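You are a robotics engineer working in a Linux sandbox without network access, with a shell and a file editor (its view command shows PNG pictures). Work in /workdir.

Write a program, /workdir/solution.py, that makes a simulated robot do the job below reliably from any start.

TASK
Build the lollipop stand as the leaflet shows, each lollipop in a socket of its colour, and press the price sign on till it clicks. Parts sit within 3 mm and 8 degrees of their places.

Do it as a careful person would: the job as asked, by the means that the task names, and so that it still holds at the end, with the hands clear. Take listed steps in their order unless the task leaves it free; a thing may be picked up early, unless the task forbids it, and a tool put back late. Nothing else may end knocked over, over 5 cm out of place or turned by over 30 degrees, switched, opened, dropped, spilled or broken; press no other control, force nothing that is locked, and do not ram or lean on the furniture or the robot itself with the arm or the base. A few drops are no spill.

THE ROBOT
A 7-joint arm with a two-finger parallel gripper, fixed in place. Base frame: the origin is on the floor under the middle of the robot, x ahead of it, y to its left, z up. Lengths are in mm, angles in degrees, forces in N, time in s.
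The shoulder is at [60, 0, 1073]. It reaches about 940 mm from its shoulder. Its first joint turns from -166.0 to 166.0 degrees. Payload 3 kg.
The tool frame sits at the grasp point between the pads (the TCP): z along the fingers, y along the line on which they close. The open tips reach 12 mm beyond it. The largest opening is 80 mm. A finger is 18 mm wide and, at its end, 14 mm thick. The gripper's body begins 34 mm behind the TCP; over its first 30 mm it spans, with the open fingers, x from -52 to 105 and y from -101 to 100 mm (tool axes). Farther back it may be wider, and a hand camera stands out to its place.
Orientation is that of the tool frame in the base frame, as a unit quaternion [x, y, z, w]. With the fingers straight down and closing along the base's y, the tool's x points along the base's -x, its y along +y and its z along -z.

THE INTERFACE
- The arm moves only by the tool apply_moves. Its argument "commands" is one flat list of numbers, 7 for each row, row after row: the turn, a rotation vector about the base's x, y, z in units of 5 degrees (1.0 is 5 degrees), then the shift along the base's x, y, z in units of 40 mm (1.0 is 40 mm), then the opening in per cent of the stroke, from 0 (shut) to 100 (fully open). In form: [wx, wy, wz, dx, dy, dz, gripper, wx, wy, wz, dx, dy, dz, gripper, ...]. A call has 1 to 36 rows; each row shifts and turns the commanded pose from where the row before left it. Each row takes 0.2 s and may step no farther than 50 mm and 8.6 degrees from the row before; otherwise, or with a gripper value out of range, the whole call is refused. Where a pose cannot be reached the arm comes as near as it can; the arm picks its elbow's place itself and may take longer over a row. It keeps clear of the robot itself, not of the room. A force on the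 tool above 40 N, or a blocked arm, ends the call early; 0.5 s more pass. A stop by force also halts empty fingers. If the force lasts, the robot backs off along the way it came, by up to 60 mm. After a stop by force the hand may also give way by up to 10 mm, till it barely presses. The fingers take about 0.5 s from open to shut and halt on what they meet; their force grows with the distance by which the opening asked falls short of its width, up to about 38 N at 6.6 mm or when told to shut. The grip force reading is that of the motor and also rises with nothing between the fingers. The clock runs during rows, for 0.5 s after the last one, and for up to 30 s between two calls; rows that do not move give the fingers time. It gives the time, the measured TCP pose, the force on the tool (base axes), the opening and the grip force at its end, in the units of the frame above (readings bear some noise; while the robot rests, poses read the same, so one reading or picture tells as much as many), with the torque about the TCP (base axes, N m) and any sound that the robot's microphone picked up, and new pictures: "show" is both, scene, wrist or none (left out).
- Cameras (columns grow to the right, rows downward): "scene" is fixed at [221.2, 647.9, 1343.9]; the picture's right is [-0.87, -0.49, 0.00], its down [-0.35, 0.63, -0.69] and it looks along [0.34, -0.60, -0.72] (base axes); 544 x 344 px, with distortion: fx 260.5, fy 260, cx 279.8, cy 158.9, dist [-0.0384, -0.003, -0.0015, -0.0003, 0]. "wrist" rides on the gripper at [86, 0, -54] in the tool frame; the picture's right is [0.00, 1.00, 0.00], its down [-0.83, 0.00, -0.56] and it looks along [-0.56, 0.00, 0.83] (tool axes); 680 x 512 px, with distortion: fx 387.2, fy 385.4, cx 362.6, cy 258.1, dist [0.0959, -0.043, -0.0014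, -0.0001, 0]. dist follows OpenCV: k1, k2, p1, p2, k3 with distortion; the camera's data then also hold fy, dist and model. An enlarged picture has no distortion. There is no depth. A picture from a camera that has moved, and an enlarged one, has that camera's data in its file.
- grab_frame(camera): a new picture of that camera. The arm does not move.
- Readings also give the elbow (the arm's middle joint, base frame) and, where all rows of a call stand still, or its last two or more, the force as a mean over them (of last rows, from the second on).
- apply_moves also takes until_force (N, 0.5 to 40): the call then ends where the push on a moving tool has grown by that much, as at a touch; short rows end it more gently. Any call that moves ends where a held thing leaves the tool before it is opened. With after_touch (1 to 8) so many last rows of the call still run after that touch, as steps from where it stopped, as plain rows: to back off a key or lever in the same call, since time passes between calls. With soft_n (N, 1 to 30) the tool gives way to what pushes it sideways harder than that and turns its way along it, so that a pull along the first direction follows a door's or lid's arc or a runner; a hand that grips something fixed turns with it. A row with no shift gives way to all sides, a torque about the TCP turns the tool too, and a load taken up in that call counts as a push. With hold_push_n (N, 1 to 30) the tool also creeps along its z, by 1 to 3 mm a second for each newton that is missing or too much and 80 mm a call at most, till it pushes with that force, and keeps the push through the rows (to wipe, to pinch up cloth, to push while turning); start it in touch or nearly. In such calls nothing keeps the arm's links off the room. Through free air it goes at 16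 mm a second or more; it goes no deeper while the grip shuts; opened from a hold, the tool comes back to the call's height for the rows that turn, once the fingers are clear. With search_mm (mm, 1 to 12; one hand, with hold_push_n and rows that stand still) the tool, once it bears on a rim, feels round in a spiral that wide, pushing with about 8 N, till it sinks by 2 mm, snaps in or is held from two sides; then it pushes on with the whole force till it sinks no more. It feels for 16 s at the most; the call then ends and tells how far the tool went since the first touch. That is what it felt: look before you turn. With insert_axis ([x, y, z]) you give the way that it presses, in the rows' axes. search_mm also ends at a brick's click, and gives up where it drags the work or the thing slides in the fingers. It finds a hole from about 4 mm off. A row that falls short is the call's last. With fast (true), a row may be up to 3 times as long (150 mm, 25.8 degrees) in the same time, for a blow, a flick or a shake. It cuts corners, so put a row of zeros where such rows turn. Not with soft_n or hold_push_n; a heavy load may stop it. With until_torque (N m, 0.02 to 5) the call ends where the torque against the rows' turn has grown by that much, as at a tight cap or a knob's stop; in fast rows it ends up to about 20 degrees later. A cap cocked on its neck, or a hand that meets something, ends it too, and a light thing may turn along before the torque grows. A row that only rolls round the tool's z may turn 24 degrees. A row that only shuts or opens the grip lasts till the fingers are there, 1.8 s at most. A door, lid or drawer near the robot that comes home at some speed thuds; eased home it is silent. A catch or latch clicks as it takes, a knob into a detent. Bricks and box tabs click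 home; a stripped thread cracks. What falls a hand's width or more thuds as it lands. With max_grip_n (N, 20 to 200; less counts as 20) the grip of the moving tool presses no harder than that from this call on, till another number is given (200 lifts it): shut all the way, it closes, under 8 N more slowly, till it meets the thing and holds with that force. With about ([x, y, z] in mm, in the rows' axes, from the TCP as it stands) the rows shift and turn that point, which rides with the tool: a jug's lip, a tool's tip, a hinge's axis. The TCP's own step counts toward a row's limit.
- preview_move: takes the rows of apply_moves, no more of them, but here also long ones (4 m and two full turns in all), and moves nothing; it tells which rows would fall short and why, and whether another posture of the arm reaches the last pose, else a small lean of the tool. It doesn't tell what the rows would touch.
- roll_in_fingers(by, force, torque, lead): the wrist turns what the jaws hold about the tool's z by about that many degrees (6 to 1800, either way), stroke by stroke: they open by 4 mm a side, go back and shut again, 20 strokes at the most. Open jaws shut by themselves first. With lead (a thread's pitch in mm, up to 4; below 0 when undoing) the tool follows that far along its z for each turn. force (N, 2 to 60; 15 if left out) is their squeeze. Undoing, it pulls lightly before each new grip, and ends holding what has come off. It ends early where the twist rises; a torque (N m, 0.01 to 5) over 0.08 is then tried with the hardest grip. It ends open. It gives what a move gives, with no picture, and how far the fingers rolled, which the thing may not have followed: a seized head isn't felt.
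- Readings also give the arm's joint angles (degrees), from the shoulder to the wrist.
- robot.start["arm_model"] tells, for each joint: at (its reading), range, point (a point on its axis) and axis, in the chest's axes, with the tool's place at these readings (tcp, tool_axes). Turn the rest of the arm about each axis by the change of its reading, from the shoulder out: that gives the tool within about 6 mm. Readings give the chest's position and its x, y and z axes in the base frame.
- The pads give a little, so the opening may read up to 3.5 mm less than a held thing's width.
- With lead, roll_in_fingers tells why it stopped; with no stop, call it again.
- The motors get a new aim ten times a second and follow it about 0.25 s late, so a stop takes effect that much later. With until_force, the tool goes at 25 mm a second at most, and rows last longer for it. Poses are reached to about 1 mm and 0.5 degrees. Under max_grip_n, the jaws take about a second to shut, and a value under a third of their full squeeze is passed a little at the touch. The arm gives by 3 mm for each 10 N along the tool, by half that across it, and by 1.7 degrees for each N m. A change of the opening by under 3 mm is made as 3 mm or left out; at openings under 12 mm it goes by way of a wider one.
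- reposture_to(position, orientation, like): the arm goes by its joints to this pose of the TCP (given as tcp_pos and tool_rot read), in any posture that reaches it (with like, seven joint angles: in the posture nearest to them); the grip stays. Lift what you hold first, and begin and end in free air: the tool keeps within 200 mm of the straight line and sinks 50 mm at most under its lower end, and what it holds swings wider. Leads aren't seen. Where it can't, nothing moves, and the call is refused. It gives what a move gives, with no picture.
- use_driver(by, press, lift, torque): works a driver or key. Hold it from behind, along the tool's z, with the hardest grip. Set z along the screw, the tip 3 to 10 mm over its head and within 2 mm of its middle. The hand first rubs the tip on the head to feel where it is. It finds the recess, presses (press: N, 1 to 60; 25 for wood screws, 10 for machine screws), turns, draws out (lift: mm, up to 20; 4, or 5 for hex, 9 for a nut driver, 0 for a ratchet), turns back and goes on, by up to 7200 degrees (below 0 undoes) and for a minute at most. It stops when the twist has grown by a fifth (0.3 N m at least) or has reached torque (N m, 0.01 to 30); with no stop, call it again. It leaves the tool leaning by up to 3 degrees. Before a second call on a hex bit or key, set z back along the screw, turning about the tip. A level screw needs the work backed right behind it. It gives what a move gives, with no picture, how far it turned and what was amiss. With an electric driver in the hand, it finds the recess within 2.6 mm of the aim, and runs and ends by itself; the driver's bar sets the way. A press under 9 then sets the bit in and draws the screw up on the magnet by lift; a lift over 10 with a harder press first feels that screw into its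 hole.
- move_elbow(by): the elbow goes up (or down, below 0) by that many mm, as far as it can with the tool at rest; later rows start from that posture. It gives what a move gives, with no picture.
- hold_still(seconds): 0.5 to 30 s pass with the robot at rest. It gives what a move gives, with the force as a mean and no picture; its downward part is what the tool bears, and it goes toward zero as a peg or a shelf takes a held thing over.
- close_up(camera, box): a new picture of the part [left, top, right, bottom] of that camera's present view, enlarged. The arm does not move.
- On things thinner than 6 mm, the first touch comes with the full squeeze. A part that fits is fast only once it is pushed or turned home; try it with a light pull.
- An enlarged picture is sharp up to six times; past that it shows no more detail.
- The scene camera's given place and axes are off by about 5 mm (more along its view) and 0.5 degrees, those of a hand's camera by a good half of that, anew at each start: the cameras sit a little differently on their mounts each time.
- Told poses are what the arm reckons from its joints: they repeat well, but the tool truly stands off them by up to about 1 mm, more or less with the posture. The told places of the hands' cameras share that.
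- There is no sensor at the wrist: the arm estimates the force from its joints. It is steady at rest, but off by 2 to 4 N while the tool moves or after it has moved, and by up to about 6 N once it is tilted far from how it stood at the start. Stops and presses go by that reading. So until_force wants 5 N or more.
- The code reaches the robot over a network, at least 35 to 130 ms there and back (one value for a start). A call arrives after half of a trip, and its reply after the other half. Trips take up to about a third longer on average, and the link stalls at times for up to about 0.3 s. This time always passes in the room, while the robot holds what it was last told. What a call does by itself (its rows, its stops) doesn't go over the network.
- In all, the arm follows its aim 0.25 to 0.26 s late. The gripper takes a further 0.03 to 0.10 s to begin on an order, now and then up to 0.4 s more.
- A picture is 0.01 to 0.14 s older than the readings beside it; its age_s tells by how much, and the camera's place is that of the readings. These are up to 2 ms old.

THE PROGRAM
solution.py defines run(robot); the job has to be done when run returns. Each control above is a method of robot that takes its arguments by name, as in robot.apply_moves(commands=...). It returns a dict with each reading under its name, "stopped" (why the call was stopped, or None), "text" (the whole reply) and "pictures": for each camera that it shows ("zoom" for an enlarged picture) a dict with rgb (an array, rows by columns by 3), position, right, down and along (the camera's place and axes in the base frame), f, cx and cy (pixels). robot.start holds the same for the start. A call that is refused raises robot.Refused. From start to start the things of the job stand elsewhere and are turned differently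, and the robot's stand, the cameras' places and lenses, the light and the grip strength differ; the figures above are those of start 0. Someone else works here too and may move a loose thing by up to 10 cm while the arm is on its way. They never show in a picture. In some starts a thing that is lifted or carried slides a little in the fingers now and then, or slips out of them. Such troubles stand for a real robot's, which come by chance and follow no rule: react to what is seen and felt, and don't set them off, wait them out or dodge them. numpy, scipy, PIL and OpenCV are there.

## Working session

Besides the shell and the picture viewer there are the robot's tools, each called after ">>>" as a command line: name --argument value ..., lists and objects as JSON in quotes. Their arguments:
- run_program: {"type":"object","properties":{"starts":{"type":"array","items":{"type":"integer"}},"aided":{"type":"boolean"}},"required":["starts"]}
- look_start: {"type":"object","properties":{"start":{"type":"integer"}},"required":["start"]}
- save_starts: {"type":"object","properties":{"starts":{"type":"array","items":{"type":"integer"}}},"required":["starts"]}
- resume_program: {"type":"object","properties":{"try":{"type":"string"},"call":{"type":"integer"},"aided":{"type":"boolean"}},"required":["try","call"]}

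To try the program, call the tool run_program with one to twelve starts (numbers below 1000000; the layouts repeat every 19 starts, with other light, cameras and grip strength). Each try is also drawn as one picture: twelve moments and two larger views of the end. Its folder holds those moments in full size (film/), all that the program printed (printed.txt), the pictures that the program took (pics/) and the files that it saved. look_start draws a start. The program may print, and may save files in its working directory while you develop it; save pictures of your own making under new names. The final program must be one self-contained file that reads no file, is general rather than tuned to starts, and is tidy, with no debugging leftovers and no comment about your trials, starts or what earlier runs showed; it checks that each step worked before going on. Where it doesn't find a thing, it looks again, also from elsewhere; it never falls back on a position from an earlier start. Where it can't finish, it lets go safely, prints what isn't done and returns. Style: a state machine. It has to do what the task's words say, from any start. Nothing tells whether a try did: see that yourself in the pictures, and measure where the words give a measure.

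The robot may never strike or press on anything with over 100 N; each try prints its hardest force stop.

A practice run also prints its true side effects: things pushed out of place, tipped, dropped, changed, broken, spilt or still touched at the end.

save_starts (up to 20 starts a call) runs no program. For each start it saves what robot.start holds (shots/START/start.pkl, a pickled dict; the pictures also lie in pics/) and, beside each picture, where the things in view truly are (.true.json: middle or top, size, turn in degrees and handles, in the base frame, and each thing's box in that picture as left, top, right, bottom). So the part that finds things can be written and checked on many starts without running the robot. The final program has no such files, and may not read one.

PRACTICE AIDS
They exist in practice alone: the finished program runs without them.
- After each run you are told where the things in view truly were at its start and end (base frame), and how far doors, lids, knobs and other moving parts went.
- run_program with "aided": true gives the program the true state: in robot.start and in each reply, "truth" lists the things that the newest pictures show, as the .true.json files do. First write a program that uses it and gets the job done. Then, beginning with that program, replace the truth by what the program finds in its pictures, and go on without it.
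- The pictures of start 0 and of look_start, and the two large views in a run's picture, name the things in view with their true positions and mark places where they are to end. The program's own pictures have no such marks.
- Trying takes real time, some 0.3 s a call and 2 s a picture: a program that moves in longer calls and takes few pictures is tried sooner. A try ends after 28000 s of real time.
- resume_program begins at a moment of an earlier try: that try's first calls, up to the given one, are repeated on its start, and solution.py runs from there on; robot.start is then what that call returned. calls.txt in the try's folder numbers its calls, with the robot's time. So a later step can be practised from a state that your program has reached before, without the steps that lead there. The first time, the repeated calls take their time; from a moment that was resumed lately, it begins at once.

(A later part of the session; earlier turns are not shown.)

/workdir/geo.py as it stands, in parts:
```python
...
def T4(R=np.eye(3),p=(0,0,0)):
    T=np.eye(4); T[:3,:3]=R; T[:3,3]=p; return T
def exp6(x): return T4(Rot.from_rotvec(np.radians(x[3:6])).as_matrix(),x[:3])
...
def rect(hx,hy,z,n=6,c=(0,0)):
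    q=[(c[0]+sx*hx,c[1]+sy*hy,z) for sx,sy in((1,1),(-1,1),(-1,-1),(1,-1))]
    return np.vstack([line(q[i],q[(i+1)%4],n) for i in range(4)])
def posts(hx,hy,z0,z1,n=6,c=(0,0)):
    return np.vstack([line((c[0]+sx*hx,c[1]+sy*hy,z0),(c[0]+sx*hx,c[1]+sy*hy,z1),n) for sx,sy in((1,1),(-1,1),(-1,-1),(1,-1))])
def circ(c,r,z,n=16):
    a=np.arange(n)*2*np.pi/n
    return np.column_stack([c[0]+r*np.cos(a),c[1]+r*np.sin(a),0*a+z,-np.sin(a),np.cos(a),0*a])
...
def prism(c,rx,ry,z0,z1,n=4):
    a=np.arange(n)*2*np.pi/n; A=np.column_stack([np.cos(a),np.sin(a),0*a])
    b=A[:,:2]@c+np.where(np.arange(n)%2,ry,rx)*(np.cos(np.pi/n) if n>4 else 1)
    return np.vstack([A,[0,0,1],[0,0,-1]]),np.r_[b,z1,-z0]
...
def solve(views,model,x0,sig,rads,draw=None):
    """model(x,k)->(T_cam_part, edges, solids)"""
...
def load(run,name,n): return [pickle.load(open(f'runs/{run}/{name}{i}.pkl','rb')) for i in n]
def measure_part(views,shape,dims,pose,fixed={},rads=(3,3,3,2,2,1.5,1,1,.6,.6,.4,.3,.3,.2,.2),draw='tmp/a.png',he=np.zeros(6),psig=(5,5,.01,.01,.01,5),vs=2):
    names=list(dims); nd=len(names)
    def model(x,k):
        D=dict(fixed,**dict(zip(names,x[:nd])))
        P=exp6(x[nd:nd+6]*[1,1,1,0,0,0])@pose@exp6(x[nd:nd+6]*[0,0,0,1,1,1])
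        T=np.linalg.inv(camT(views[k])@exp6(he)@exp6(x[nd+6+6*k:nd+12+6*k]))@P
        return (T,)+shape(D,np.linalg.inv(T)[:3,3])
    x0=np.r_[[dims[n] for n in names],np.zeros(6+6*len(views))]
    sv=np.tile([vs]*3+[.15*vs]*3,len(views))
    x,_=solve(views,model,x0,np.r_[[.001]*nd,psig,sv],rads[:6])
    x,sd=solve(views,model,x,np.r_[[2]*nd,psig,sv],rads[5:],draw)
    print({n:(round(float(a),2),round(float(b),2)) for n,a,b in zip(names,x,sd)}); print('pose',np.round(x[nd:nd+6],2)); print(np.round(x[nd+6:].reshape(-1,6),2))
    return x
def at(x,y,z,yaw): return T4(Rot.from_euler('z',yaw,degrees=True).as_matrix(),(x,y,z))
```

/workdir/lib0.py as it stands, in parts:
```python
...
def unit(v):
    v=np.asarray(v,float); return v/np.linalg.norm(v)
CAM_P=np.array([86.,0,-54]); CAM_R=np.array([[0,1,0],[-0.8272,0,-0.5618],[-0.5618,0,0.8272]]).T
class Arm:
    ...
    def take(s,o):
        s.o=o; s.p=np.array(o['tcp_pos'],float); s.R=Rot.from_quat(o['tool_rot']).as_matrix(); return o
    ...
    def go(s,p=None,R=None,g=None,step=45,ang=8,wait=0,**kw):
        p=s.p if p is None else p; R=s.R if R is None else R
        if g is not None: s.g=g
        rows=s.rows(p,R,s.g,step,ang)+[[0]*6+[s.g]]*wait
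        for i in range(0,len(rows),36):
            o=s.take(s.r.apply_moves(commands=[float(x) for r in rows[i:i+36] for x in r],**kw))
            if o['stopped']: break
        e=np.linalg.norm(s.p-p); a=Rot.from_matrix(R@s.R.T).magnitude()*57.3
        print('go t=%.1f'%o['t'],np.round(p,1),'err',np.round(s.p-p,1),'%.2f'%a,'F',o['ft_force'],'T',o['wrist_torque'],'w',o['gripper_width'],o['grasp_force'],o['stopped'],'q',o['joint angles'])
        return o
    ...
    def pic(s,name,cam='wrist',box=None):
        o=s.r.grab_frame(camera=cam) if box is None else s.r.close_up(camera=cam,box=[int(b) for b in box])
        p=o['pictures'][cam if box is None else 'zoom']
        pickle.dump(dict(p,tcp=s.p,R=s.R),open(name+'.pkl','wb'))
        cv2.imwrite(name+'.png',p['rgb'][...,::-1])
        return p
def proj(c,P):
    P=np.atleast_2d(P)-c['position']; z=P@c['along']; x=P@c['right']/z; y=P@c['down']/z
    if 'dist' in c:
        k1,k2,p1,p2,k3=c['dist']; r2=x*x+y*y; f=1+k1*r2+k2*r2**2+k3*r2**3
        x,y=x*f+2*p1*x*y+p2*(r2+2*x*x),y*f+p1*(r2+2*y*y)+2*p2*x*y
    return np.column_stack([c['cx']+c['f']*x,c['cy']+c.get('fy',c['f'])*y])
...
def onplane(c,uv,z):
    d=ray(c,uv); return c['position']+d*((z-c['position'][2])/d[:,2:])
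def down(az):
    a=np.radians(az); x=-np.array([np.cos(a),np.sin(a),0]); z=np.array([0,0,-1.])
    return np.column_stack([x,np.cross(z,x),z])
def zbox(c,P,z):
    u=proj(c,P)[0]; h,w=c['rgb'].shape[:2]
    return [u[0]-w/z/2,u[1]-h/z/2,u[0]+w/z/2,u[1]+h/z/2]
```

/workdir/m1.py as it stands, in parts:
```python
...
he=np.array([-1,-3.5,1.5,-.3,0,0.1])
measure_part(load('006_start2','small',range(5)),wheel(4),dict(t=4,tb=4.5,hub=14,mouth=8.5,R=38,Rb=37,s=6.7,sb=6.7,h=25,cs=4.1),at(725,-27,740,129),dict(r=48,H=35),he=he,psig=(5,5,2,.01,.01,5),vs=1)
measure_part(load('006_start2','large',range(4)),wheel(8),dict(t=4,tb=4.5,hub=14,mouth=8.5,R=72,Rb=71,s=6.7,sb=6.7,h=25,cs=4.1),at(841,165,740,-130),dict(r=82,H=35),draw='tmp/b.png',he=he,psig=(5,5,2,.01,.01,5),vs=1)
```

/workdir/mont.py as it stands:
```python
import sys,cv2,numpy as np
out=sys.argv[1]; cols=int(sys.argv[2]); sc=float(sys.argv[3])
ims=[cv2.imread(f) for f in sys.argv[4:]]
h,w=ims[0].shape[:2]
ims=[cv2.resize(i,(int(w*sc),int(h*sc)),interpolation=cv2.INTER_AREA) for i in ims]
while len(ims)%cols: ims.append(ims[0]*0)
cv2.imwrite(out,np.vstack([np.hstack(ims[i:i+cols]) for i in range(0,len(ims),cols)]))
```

```bash
cd /workdir; cat > m2.py <<'E'
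from geo import *
he=np.array([-1,-3.5,1.5,-.15,0,0.1])
def spacer(D,eye):
    return np.vstack([rect(D['a'],D['a'],D['H'],10),rect(D['a'],D['a'],0,10),posts(D['a'],D['a'],0,D['H'],10),rect(D['m'],D['m'],D['H'],8),rect(D['i'],D['i'],D['H']-D['d'],8)[np.tile(np.repeat([1,1,1,1],8),1)>0]]),[prism((0,0),D['a'],D['a'],0,D['H']-3)]
measure_part(load('006_start2','spacer',range(3)),spacer,dict(H=45,m=8.4,i=7.4,d=2),at(719,243.5,737,177),dict(a=14),he=he,psig=(5,5,2,.01,.01,5),vs=1,draw='tmp/a.png')
def foot(D,eye):
    p=D['p']
    E=[rect(D['q'],D['q'],205,8),rect(p,p,205-D['c'],8),posts(p,p,D['t'],205-D['c'],40),circ((0,0),D['r'],0,50),circ((0,0),D['r2'],D['t2'],50),rect(p,p,D['t'],4)]
    return np.vstack(E),[prism((0,0),p,p,0,205-D['c']),prism((0,0),D['r'],D['r'],0,D['t2'],16)]
measure_part(load('006_start2','top',range(5))+load('006_start2','base',range(3)),foot,dict(p=7,q=5,c=4,t=14,r=62,r2=61.5,t2=10),at(631,333.5,737,-5),{},he=he,psig=(5,5,2,.01,.01,5),vs=1,draw='tmp/b.png')
def sign(D,eye):
    a=D['a']
    E=[rect(a,D['b'],0),rect(a,D['b'],D['h']),posts(a,D['b'],0,D['h']),rect(D['m'],D['m'],0,4),rect(D['w'],D['t'],D['z0'],8),rect(D['w'],D['t'],D['z1'],8),posts(D['w'],D['t'],D['z0'],D['z1'],10)]
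    return np.vstack(E),[prism((0,0),a,D['b'],0,D['h']),prism((0,0),D['w'],D['t'],D['z0'],D['z1'])]
c=load('006_start2','sign',[3])[0]
k=1/.62
print(onplane(c,np.array([[200,10],[365,158],[283,263],[108,110]])*k,747), onplane(c,np.array([[108,222],[175,283],[226,220],[160,165]])*k,770))
E
time python3 m2.py; python3 -c "
import cv2
for n in 'ab':
    i=cv2.imread(f'tmp/{n}.png'); cv2.imwrite(f'tmp/{n}.png',cv2.resize(i,None,fx=.75,fy=.75,interpolation=cv2.INTER_AREA))"
```

```text
inl [(0.6, 0.107), (0.48, 0.122), (0.76, 0.059)]
inl [(0.99, 0.014), (0.84, 0.022), (0.86, 0.02)]
{'H': (44.98, 0.08), 'm': (8.44, 0.02), 'i': (7.41, 0.02), 'd': (1.49, 0.03)}
pose [ 0.43 -0.55  0.27 -0.    0.   -0.27]
[[-0.48  0.5   0.15  0.07 -0.01  0.02]
 [ 0.6  -0.45 -0.46  0.03 -0.01  0.02]
 [-0.48 -0.42 -0.32  0.26  0.02  0.  ]]
inl [(0.71, 0.082), (0.55, 0.103), (0.47, 0.123), (0.7, 0.07), (0.76, 0.045), (0.8, 0.087), (0.77, 0.057), (0.81, 0.094)]
inl [(0.94, 0.015), (0.86, 0.022), (0.65, 0.049), (0.83, 0.023), (0.76, 0.028), (0.84, 0.048), (0.79, 0.047), (0.83, 0.071)]
{'p': (7.01, 0.02), 'q': (4.83, 0.02), 'c': (4.01, 0.04), 't': (15.0, 0.63), 'r': (62.11, 0.2), 'r2': (61.58, 0.12), 't2': (9.66, 0.24)}
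pose [ 0.34  0.33  0.67  0.   -0.    0.17]
[[-0.72  0.38  0.08  0.06  0.1  -0.1 ]
 [ 1.04 -0.45 -0.72 -0.02 -0.07  0.07]
 [-0.72 -0.1   0.29  0.11 -0.19  0.24]
 [-0.9   1.81  0.59  0.13  0.09 -0.07]
 [-0.64 -1.04 -0.35  0.02  0.02 -0.06]
 [-0.36 -0.78 -0.73 -0.13  0.02  0.04]
 [ 0.56 -0.78 -1.72 -0.04  0.03 -0.06]
 [-0.47 -0.67 -1.26  0.15 -0.03  0.02]]
[[328.53801242 268.01349345 747.        ]
 [330.81010835 354.41974929 747.        ]
 [383.36504955 356.95945533 747.        ]
 [381.15077667 265.1701702  747.        ]] [[409.81231731 293.49539949 770.        ]
 [411.48656005 326.16821729 770.        ]
 [382.03057803 325.46692084 770.        ]
 [382.0047861  294.69340061 770.        ]]
real	0m4.790s
user	0m4.866s
sys	0m0.108s
```

View /workdir/tmp/b.png

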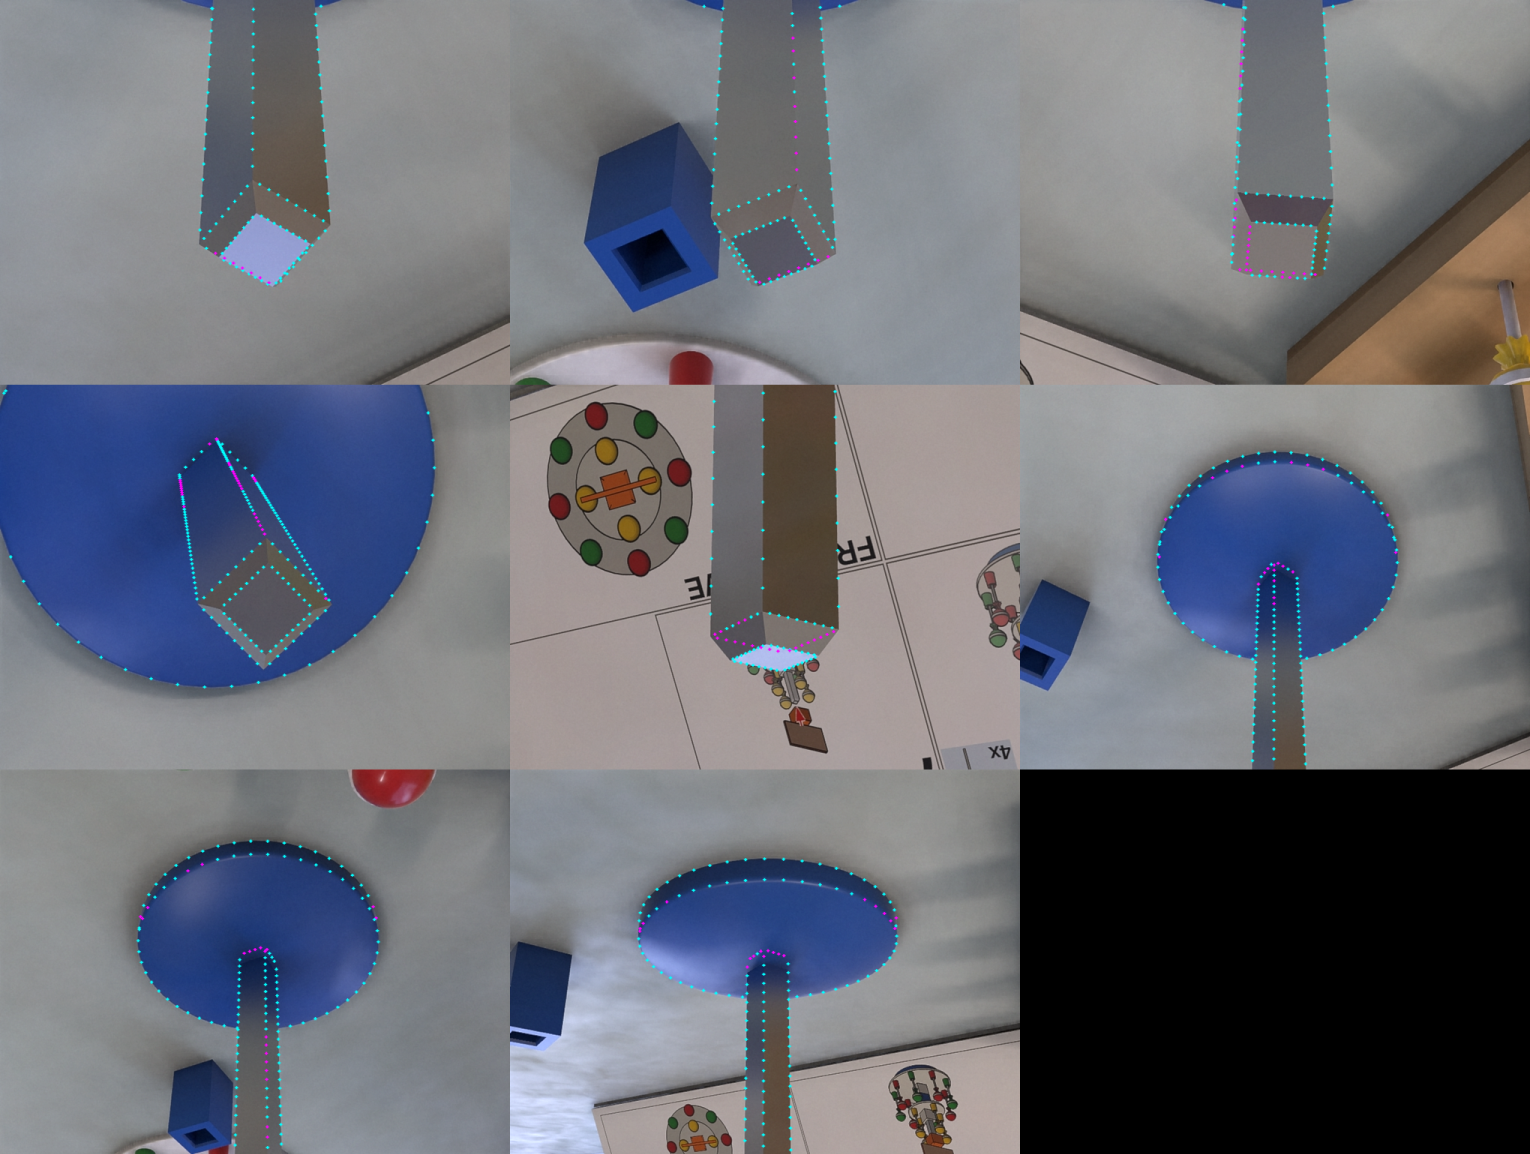

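```bash
cd /workdir; cat > m3.py <<'E'
from geo import *
he=np.array([-1,-3.5,1.5,-.15,0,0.1])
def sign(D,eye):
    a=D['a']
    E=[rect(a,D['b'],0),rect(a,D['b'],D['h']),posts(a,D['b'],0,D['h']),rect(D['m'],D['m'],0,4),rect(D['w'],D['t'],D['z0'],8),rect(D['w'],D['t'],D['z1'],8),posts(D['w'],D['t'],D['z0'],D['z1'],10)]
    return np.vstack(E),[prism((0,0),a,D['b'],0,D['h']),prism((0,0),D['w'],D['t'],D['z0'],D['z1'])]
t=np.radians(14); y=np.radians(-92)
w=np.array([np.cos(y),np.sin(y),0]); h=np.array([-np.cos(np.radians(-2)),-np.sin(np.radians(-2)),0])
u=h*np.cos(t)-np.array([0,0,np.sin(t)]); n=np.cross(u,w); print(n)
c=np.array([370.5,308,749.5])
pose=T4(np.column_stack([w,n,u]),c-43*u)
x=measure_part(load('006_start2','sign',range(6)),sign,dict(a=16,b=16,h=32,m=8.4,t=2,z0=32,z1=86),pose,dict(w=45),he=he,psig=(5,5,2,5,5,5),vs=1,draw='tmp/a.png',rads=(4,4,3,3,2,2,1.5,1.5,1,1,.6,.6,.4,.3,.3,.2,.2))
P=exp6(x[7:13]*[1,1,1,0,0,0])@pose@exp6(x[7:13]*[0,0,0,1,1,1]); print(P.round(3))
E
time python3 m3.py; python3 -c "
import cv2
for n in 'a':
    i=cv2.imread(f'tmp/{n}.png'); cv2.imwrite(f'tmp/{n}.png',cv2.resize(i,None,fx=.7,fy=.7,interpolation=cv2.INTER_AREA))"; R=runs/006_start2; python3 mont.py tmp/b.png 2 1 $R/fing100_?.png $R/ball{1,2}.png
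```

```text
[-0.24177452  0.00844295  0.97029573]
inl [(0.33, 0.406), (0.32, 0.497), (0.48, 0.268), (0.63, 0.2), (0.36, 0.407), (0.67, 0.152)]
inl [(0.5, 0.24), (0.6, 0.158), (0.62, 0.137), (0.82, 0.043), (0.55, 0.278), (0.73, 0.098)]
{'a': (16.27, 0.05), 'b': (16.06, 0.07), 'h': (32.52, 0.1), 'm': (8.44, 0.1), 't': (1.89, 0.1), 'z0': (32.46, 0.07), 'z1': (86.53, 0.12)}
pose [ 2.39  2.66 -3.11 -0.12  0.3   0.32]
[[-1.33 -1.19 -1.61 -0.07  0.41 -0.21]
 [ 2.59 -1.28 -2.92  0.25 -0.14 -0.06]
 [ 0.92  0.07  0.64  0.27 -0.8   0.21]
 [ 0.2   3.33  1.74  0.08  0.05  0.15]
 [-1.23 -0.9  -4.84 -0.01  0.39 -0.11]
 [-2.64 -2.29 -0.93  0.23 -0.14  0.13]]
[[-3.10000e-02 -2.40000e-01 -9.70000e-01  4.14587e+02]
 [-9.99000e-01  1.40000e-02  2.90000e-02  3.09206e+02]
 [ 7.00000e-03  9.71000e-01 -2.40000e-01  7.56797e+02]
 [ 0.00000e+00  0.00000e+00  0.00000e+00  1.00000e+00]]
real	0m3.379s
user	0m3.448s
sys	0m0.113s
```

View /workdir/tmp/a.png

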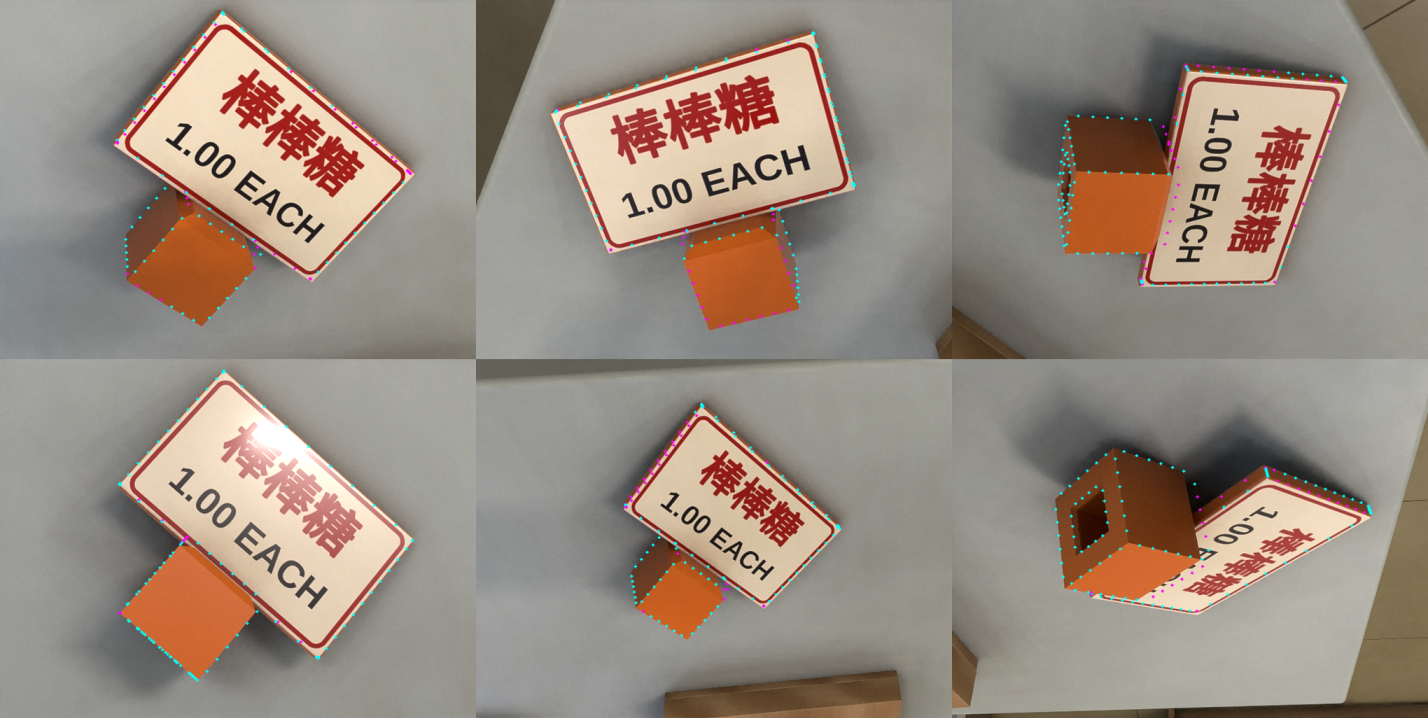

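View /workdir/tmp/b.png

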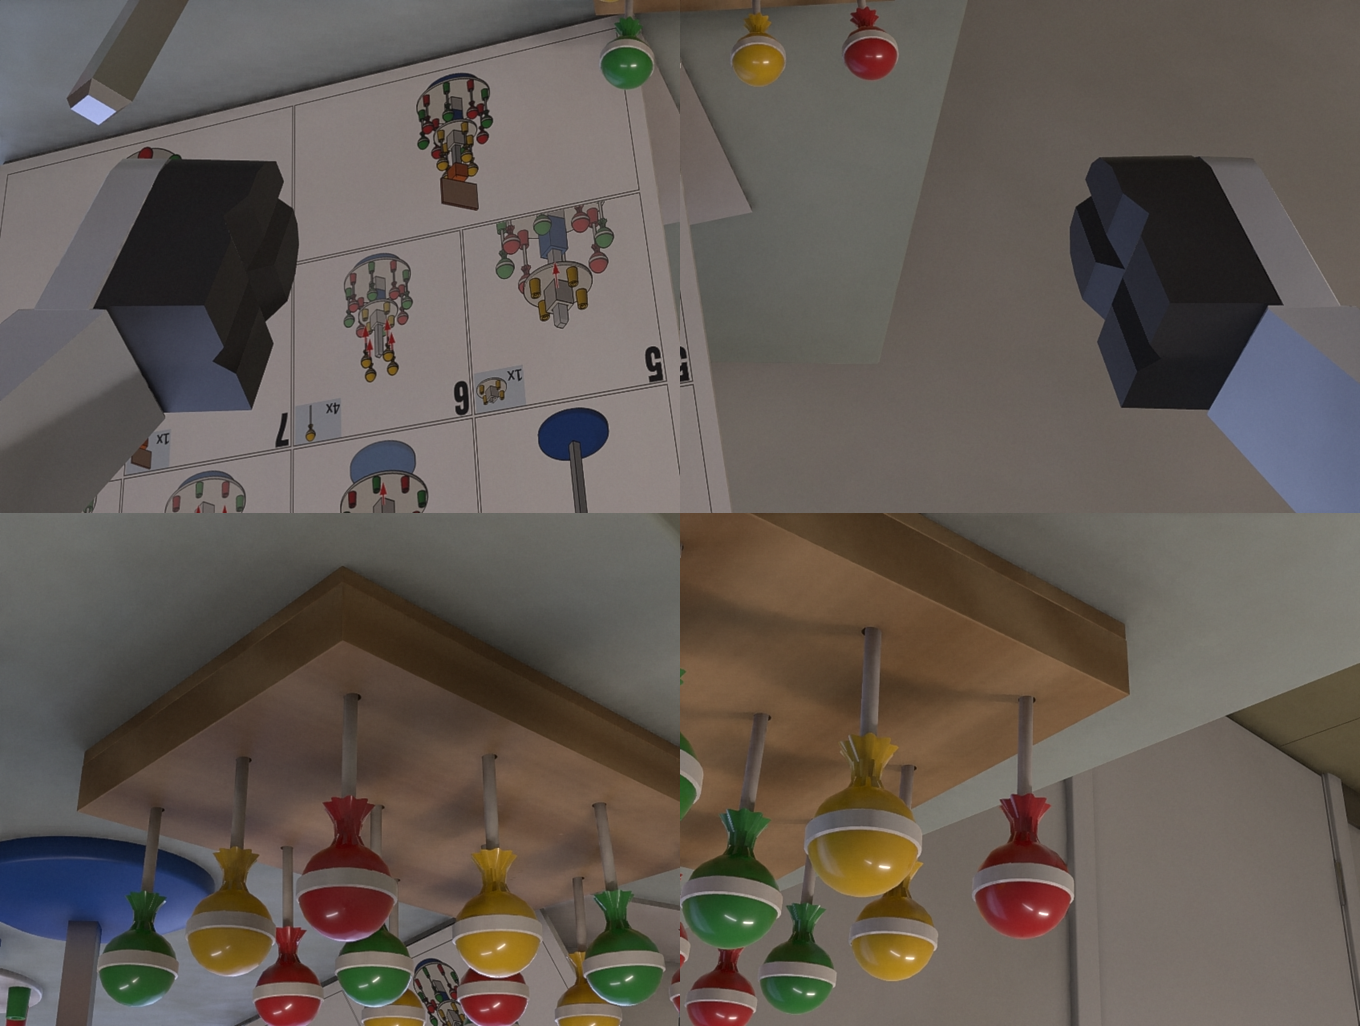

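```bash
cd /workdir; cat > kin0.py <<'E'
def rodrigues(axis, angle):
    K=np.cross(np.eye(3),axis); a=np.asarray(angle)[...,None,None]
    return np.eye(3)+np.sin(a)*K+(1-np.cos(a))*(K@K)
class Kin:
    def __init__(s,start):
        m=start['arm_model']; ch=np.array(start['chest position'])
        s.q0=np.array(m['at']); s.lim=np.array(m['range']); s.pts=np.array(m['point'])+ch
        s.ax=np.array([unit(a) for a in m['axis']]); s.R0=np.array(m['tool_axes']).T; s.p0=np.array(m['tcp'])+ch
    def fk(s,q):
        n=len(q); R=np.tile(np.eye(3),(n,1,1)); t=np.zeros((n,3)); P=[]; A=[]
        for j in range(7):
            p=R@s.pts[j]+t; P.append(p); A.append(R@s.ax[j])
            R=R@rodrigues(s.ax[j],np.radians(q[:,j]-s.q0[j])); t=p-R@s.pts[j]
        return R@s.p0+t,R@s.R0,np.stack(P,1),np.stack(A,1)
    def ik(s,p,R):
        p=np.atleast_2d(p); R=R.reshape(-1,3,3); az=np.degrees(np.arctan2(p[:,1],p[:,0]-60))
        q=np.tile([0,20,0,110,0,55,0.],(len(p),1)); q[:,0]=az
        haz=np.degrees(np.arctan2(R[:,1,1],R[:,0,1]))-90
        q[:,6]=(az-haz+225)%360-225
        for i in range(40):
            pp,RR,P,A=s.fk(q)
            e=np.hstack([(p-pp)/200,Rot.from_matrix(R@RR.transpose(0,2,1)).as_rotvec()])
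            J=np.concatenate([np.cross(A,pp[:,None]-P)/200,A],2); J[:,2]=0
            d=(J@np.linalg.solve(J.transpose(0,2,1)@J+.003*np.eye(6),e[...,None]))[...,0]
            q=np.clip(q+np.degrees(d)*np.minimum(1,.3/(np.abs(d).max(1,keepdims=True)+1e-9)),s.lim[:,0],s.lim[:,1])
        return q,np.linalg.norm(e,axis=1)*200
def tilt(az,t):
    R=down(az); return Rot.from_rotvec(R[:,1]*np.radians(-t)).as_matrix()@R
def dirv(a): return np.array([np.cos(np.radians(a)),np.sin(np.radians(a)),0])
Z=np.array([0,0,1.])
def jump(a,k,p,R):
    q,e=k.ik(np.array(p,float),R)
    o=a.take(a.r.reposture_to(position=[float(x) for x in p],orientation=[float(x) for x in Rot.from_matrix(R).as_quat()],like=[float(x) for x in q[0]]))
    print('jump t=%.1f'%o['t'],np.round(a.p-p,1),q[0].round(),e.round(1),o['joint angles'],o['stopped'])
def say(a,tag):
    print(tag,[l for l in a.o['text'].split('\n') if not l.startswith(('chest','elbow','joint','tool_rot'))])
def zoomat(a,name,P,z,cam='wrist'):
    c=dict(position=a.p+a.R@CAM_P,right=a.R@CAM_R[:,0],down=a.R@CAM_R[:,1],along=a.R@CAM_R[:,2],f=387.2,cx=362.6,cy=258.1,rgb=np.zeros((512,680))) if cam=='wrist' else a.r.start['pictures']['scene']
    a.pic(name,cam,box=zbox(c,np.array(P,float),z))
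E
cat lib0.py kin0.py > solution.py; cat >> solution.py <<'E'
def run(robot):
    a=Arm(robot); k=Kin(robot.start)
    F=np.array([630,333,740.]); fy=-5
    def wheel(name,W,wy,Rr,az,az2,t,seat):
        R=tilt(az,t); g=W-Rr*dirv(az)+21.5*Z
        jump(a,k,[g[0],g[1],1050],R); a.go(g+60*Z,R,g=45); a.go(g,R,step=15); a.go(g,R,wait=1)
        a.go(g=0); say(a,'grip'); a.pic(name+'_g')
        a.go(g+10*Z,R,step=5,wait=2); a.pic(name+'_l'); zoomat(a,name+'_ls',W+20*Z,5,'scene')
        a.go([g[0],g[1],990],R,step=30)
        R2=tilt(az2,t); h=F-Rr*dirv(az2)+(21.5+205+30)*Z
        a.go(h,R2,step=30,wait=2); a.pic(name+'_h'); say(a,'hover')
        a.go(h-25*Z,R2,wait=1); zoomat(a,name+'_hs',F+205*Z,5,'scene')
        a.go(h-60*Z,R2,step=5,until_force=8); say(a,'in');zoomat(a,name+'_is',F+190*Z,5,'scene')
        a.go([h[0],h[1],740+21.5+seat-6],R2,step=5,until_force=8); say(a,'down'); a.pic(name+'_d')
        a.go(g=35); say(a,'open')
        a.go(a.p-30*R2[:,2],R2); a.go([a.p[0],a.p[1],1050],R2); a.pic(name+'_e')
    wheel('L',np.array([841,165,740.]),-130,72,5,40,25,15)
    # lollipop
    B=np.array([407,460,821.5]); R=down(50)
    jump(a,k,[B[0],B[1],1050],R); a.go(B+50*Z,R,g=55); a.go(B,R,step=15); a.go(B,R,wait=1); a.go(g=0); say(a,'lolli')
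    a.go(B+40*Z,R,step=10); a.go(B+130*Z,R,wait=1); a.pic('lol_a'); zoomat(a,'lol_b',a.p-35*Z,2.2)
    S=F+72*dirv(175)+(15+25)*Z; R=down(-5+180+180)
    a.go(S+140*Z,R); a.go(S+86*Z,R,wait=1); zoomat(a,'lol_c',S+5*Z,4); zoomat(a,'lol_cs',S+100*Z,2.5,'scene')
    a.go(S+50*Z,R,step=3,until_force=6); say(a,'insert'); zoomat(a,'lol_d',S+5*Z,4)
    a.go(g=50); a.go([a.p[0],a.p[1],1050],R)
    # spacer
    P=np.array([718,243,785.+3]); R=down(-3)
    jump(a,k,[P[0],P[1],1050],R); a.go(P+50*Z,R,g=70); a.go(P,R,step=15); a.go(P,R,wait=1); a.go(g=0); say(a,'spacer')
    a.go([P[0],P[1],1010],R,wait=1); zoomat(a,'sp_a',a.p-20*Z,3); R=down(-5)
    a.go(F+263*Z,R); a.go(F+263*Z,R,wait=1); zoomat(a,'sp_b',a.p-30*Z,2.5)
    a.go(F+160*Z,R,step=5,until_force=8); say(a,'spacer down')
    a.go(g=60); say(a,'released'); a.go(a.p+100*Z); say(a,'up')
    wheel('S',np.array([725,-27,740.]),129,38,39,-5,31,15+35+45)
    zoomat(a,'end',F+100*Z,2.5,'scene')
E
```

```text
(no output)
```

>>> run_program --starts '[2]'

```text
start 2: the program crashed; ended at 12 s after 9 calls; force stops 0; side effects: lolly wheel big is still touched; picture: runs/007_start2/film.png
truly, at the start (base frame, mm): lollipop stand foot middle [630.0, 333.0, 843.0], turned -5.0 degrees; large socket wheel middle [841.0, 165.0, 757.0], turned -130.0 degrees; square spacer middle [718.0, 243.0, 762.0], turned 177.0 degrees; small socket wheel middle [725.0, -27.0, 757.0], turned 129.0 degrees; strawberry lollipop middle [522.0, 514.0, 790.0], turned 139.0 degrees; apple lollipop middle [484.0, 392.0, 790.0], turned 139.0 degrees; strawberry lollipop middle [521.0, 592.0, 790.0], turned 139.0 degrees; apple lollipop middle [484.0, 470.0, 790.0], turned 139.0 degrees; strawberry lollipop middle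 [407.0, 460.0, 790.0], turned 139.0 degrees; apple lollipop middle [598.0, 524.0, 790.0], turned 139.0 degrees; strawberry lollipop middle [524.0, 438.0, 790.0], turned 139.0 degrees; apple lollipop middle [483.0, 550.0, 790.0], turned 139.0 degrees; mango lollipop middle [444.0, 427.0, 790.0], turned 139.0 degrees; mango lollipop middle [560.0, 557.0, 790.0], turned 139.0 degrees; mango lollipop middle [445.0, 504.0, 790.0], turned 139.0 degrees; mango lollipop middle [562.0, 480.0, 790.0], turned 139.0 degrees
truly, at the end (base frame, mm): lollipop stand foot middle [630.0, 333.0, 843.0], turned -5.0 degrees; large socket wheel middle [841.0, 165.0, 767.0], turned -130.0 degrees; square spacer middle [718.0, 243.0, 762.0], turned 177.0 degrees; small socket wheel middle [725.0, -27.0, 757.0], turned 129.0 degrees; strawberry lollipop middle [522.0, 514.0, 790.0], turned 139.0 degrees; apple lollipop middle [484.0, 392.0, 790.0], turned 139.0 degrees; strawberry lollipop middle [521.0, 592.0, 790.0], turned 139.0 degrees; apple lollipop middle [484.0, 470.0, 790.0], turned 139.0 degrees; strawberry lollipop middle [407.0, 460.0, 790.0], turned 139.0 degrees; strawberry lollipop middle [524.0, 438.0, 790.0], turned 139.0 degrees; apple lollipop middle [483.0, 550.0, 790.0], turned 139.0 degrees; mango lollipop middle [444.0, 427.0, 790.0], turned 139.0 degrees; mango lollipop middle [445.0, 504.0, 790.0], turned 139.0 degrees; price sign middle [370.0, 308.0, 752.0], turned -92.0 degrees; grooved post middle [1062.0, -41.0, 807.0], turned -46.0 degrees; grooved post middle [1106.0, 1.0, 807.0], turned -46.0 degrees
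jump t=3.5 [-0.2  0.8  0. ] [ 13.  21.   0. 101.  -6.  33.  12.] [0.] [13.9, 21.4, -1.0, 101.0, -5.4, 32.9, 11.9] None
go t=6.1 [769.3 158.7 821.5] err [ 0.1 -0.6  0. ] 0.20 F [-0.7, 0.0, -0.1] T [-0.2, -0.01, 0.05] w 36.0 0.1 None q [15.1, 43.6, -3.2, 102.6, -7.3, 9.1, 15.2]
go t=7.7 [769.3 158.7 761.5] err [0.  0.1 0.2] 0.53 F [-0.4, -1.5, -0.5] T [-0.03, -0.09, 0.08] w 36.0 0.1 None q [16.0, 51.5, -4.2, 98.8, -7.0, 5.1, 16.4]
go t=8.7 [769.3 158.7 761.5] err [-0.2 -0.   0.2] 0.38 F [-0.5, -0.8, -0.1] T [-0.08, -0.05, 0.04] w 36.0 0.1 None q [16.3, 51.5, -4.6, 98.9, -7.3, 4.9, 16.2]
go t=9.7 [769.1 158.7 761.7] err [ 0.  -0.1 -0.1] 0.16 F [-0.4, -0.6, -0.3] T [-0.06, 0.01, 0.01] w 14.2 29.3 None q [16.2, 51.5, -4.5, 98.9, -7.3, 5.0, 16.2]
grip ['t: 9.7', 'tcp_pos: [769.1, 158.6, 761.6]', 'ft_force: [-0.4, -0.6, -0.3]', 'mean force: [-0.45, -0.95, -0.04]', 'wrist_torque: [-0.06, 0.01, 0.01]', 'gripper_width: 14.2', 'grasp_force: 29.3']
go t=11.2 [769.3 158.7 771.5] err [-0.1  0.2 -0.1] 0.24 F [-1.4, -1.2, -2.9] T [-0.08, -0.12, 0.12] w 14.2 28.8 None q [15.4, 50.1, -3.6, 99.4, -7.2, 5.9, 15.6]
Traceback (most recent call last):
  File "solution.py", line 111, in run
    wheel('L',np.array([841,165,740.]),-130,72,5,40,25,15)
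    ~~~~~^^^^^^^^^^^^^^^^^^^^^^^^^^^^^^^^^^^^^^^^^^^^^^^^^
  File "solution.py", line 102, in wheel
    a.go(g+10*Z,R,step=5,wait=2); a.pic(name+'_l'); zoomat(a,name+'_ls',W+20*Z,5,'scene')
                                                    ~~~~~~^^^^^^^^^^^^^^^^^^^^^^^^^^^^^^^
  File "solution.py", line 94, in zoomat
    a.pic(name,cam,box=zbox(c,np.array(P,float),z))
    ~~~~~^^^^^^^^^^^^^^^^^^^^^^^^^^^^^^^^^^^^^^^^^^
  File "solution.py", line 32, in pic
    o=s.r.grab_frame(camera=cam) if box is None else s.r.close_up(camera=cam,box=[int(b) for b in box])
                                                     ~~~~~~~~~~~~^^^^^^^^^^^^^^^^^^^^^^^^^^^^^^^^^^^^^^
Refused: 567 is not a number from 0 to 544
```

```bash
cd /workdir; python3 - <<'E'
for f in ('lib0.py','solution.py'):
    s=open(f).read()
    s=s.replace("u=proj(c,P)[0]; h,w=c['rgb'].shape[:2]\n","u=proj(c,P)[0]; h,w=c['rgb'].shape[:2]; u=np.clip(u,[w/z/2,h/z/2],[w-w/z/2,h-h/z/2])\n")
    s=s.replace("""print('go t=%.1f'%o['t'],np.round(p,1),'err',np.round(s.p-p,1),'%.2f'%a,'F',o['ft_force'],'T',o['wrist_torque'],'w',o['gripper_width'],o['grasp_force'],o['stopped'],'q',o['joint angles'])""","""print('go t=%.1f'%o['t'],np.round(s.p,1),'err',np.round(s.p-p,1),'%.2f'%a,'F',o['ft_force'],'w',o['gripper_width'],o['stopped'] or '',np.round(o['joint angles']).astype(int))""")
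    open(f,'w').write(s)
E
```

```text
(no output)
```

>>> run_program --starts '[2]'

```text
start 2: the program ran to its end; ended at 99 s after 75 calls; force stops 0; side effects: none; picture: runs/008_start2/film.png
truly, at the start (base frame, mm): lollipop stand foot middle [630.0, 333.0, 843.0], turned -5.0 degrees; large socket wheel middle [841.0, 165.0, 757.0], turned -130.0 degrees; square spacer middle [718.0, 243.0, 762.0], turned 177.0 degrees; small socket wheel middle [725.0, -27.0, 757.0], turned 129.0 degrees; strawberry lollipop middle [522.0, 514.0, 790.0], turned 139.0 degrees; apple lollipop middle [484.0, 392.0, 790.0], turned 139.0 degrees; strawberry lollipop middle [521.0, 592.0, 790.0], turned 139.0 degrees; apple lollipop middle [484.0, 470.0, 790.0], turned 139.0 degrees; strawberry lollipop middle [407.0, 460.0, 790.0], turned 139.0 degrees; apple lollipop middle [598.0, 524.0, 790.0], turned 139.0 degrees; strawberry lollipop middle [524.0, 438.0, 790.0], turned 139.0 degrees; apple lollipop middle [483.0, 550.0, 790.0], turned 139.0 degrees; mango lollipop middle [444.0, 427.0, 790.0], turned 139.0 degrees; mango lollipop middle [560.0, 557.0, 790.0], turned 139.0 degrees; mango lollipop middle [445.0, 504.0, 790.0], turned 139.0 degrees; mango lollipop middle [562.0, 480.0, 790.0], turned 139.0 degrees
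truly, at the end (base frame, mm): lollipop stand foot middle [630.0, 333.0, 843.0], turned -5.0 degrees; large socket wheel middle [630.0, 333.0, 779.0], turned -97.0 degrees; square spacer middle [630.0, 333.0, 819.0], turned 175.0 degrees; small socket wheel middle [630.0, 333.0, 859.0], turned 88.0 degrees; strawberry lollipop middle [522.0, 514.0, 790.0], turned 139.0 degrees; apple lollipop middle [484.0, 392.0, 790.0], turned 139.0 degrees; strawberry lollipop middle [521.0, 592.0, 790.0], turned 139.0 degrees; apple lollipop middle [484.0, 470.0, 790.0], turned 139.0 degrees; strawberry lollipop middle [558.0, 340.0, 811.0], turned 84.0 degrees; apple lollipop middle [598.0, 524.0, 790.0], turned 139.0 degrees; strawberry lollipop middle [524.0, 438.0, 790.0], turned 139.0 degrees; apple lollipop middle [483.0, 550.0, 790.0], turned 139.0 degrees; mango lollipop middle [446.0, 425.0, 790.0], turned 139.0 degrees; mango lollipop middle [560.0, 557.0, 790.0], turned 139.0 degrees; mango lollipop middle [445.0, 504.0, 790.0], turned 139.0 degrees; mango lollipop middle [562.0, 480.0, 790.0], turned 139.0 degrees
6   14 -110]
go t=78.6 [695.5 -50.8 761.2] err [ 0.   0.1 -0.3] 0.36 F [-1.1, -0.1, 0.0] w 36.2  [ -17   42   14  111   65   14 -109]
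go t=79.6 [695.5 -50.9 761.2] err [ 0.  -0.1  0. ] 0.11 F [-1.3, 0.2, 0.0] w 13.9  [ -17   42   14  111   65   14 -109]
grip ['t: 79.6', 'tcp_pos: [695.5, -50.9, 761.2]', 'ft_force: [-1.3, 0.2, 0.0]', 'mean force: [-1.3, 0.01, -0.13]', 'wrist_torque: [-0.17, -0.15, -0.02]', 'gripper_width: 13.9', 'grasp_force: 28.9']
go t=81.3 [695.4 -50.5 771.2] err [-0.1  0.4 -0.3] 0.16 F [-1.1, 1.0, -0.8] w 13.9  [ -17   41   14  112   65   14 -109]
go t=83.8 [695.3 -51.6 989.9] err [-0.2 -0.7 -0.1] 0.06 F [-0.4, -0.8, 0.6] w 13.9  [ -9  14   2 119  43  32 -80]
go t=87.6 [592.1 337.2 996.8] err [-0.   0.9  0.3] 0.13 F [1.2, -0.3, -1.4] w 13.9  [ 50  12 -17 123 -38  26  71]
hover ['t: 87.6', 'tcp_pos: [592.1, 337.2, 996.8]', 'ft_force: [1.2, -0.3, -1.4]', 'mean force: [0.74, 0.8, -0.3]', 'wrist_torque: [-0.23, 0.11, 0.09]', 'gripper_width: 13.9', 'grasp_force: 28.9']
go t=88.7 [592.4 335.4 971.4] err [ 0.3 -0.9 -0.1] 0.23 F [-0.5, -1.4, -1.9] w 13.9  [ 50  14 -18 124 -40  23  73]
go t=90.9 [592.3 335.9 936.5] err [ 0.2 -0.4  0. ] 0.36 F [1.4, 1.4, -1.5] w 13.9  [ 53  18 -21 124 -42  19  76]
in ['t: 90.9', 'tcp_pos: [592.3, 335.9, 936.5]', 'ft_force: [1.4, 1.4, -1.5]', 'wrist_torque: [-0.38, 0.0, 0.13]', 'gripper_width: 13.9', 'grasp_force: 28.7']
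go t=95.0 [592.6 336.4 862.8] err [ 0.5  0.1 12.3] 0.13 F [0.0, 0.1, -0.1] w 13.9 stopped in row 17: the force on the tool changed by as much as was asked; the commanded pose now lies on the row's line, as far along as the tool got [ 55  29 -25 122 -46  11  85]
down ['t: 95.0', 'tcp_pos: [592.6, 336.4, 862.8]', 'ft_force: [0.0, 0.1, -0.1]', 'wrist_torque: [-0.14, -0.12, 0.09]', 'gripper_width: 13.9', 'grasp_force: 29.4', "stopped in row 17: the force on the tool changed by as much as was asked; the commanded pose now lies on the row's line, as far along as the tool got"]
go t=96.2 [592.6 336.4 862.8] err [0. 0. 0.] 0.00 F [0.0, 0.0, -0.5] w 27.8  [ 55  29 -25 122 -46  11  85]
open ['t: 96.2', 'tcp_pos: [592.6, 336.4, 862.8]', 'ft_force: [0.0, 0.0, -0.5]', 'mean force: [-0.04, 0.01, -0.32]', 'wrist_torque: [-0.17, -0.09, 0.08]', 'gripper_width: 27.8', 'grasp_force: 0.0']
go t=97.0 [577.  337.9 887.8] err [-0.2  0.2 -0.7] 0.37 F [-0.3, -0.1, 0.4] w 27.8  [ 57  24 -25 125 -47  14  84]
go t=98.4 [ 576.2  337.6 1050.9] err [-0.8 -0.3  0.9] 0.48 F [1.0, -0.5, -1.3] w 27.8  [ 54   5 -19 123 -34  33  67]
```

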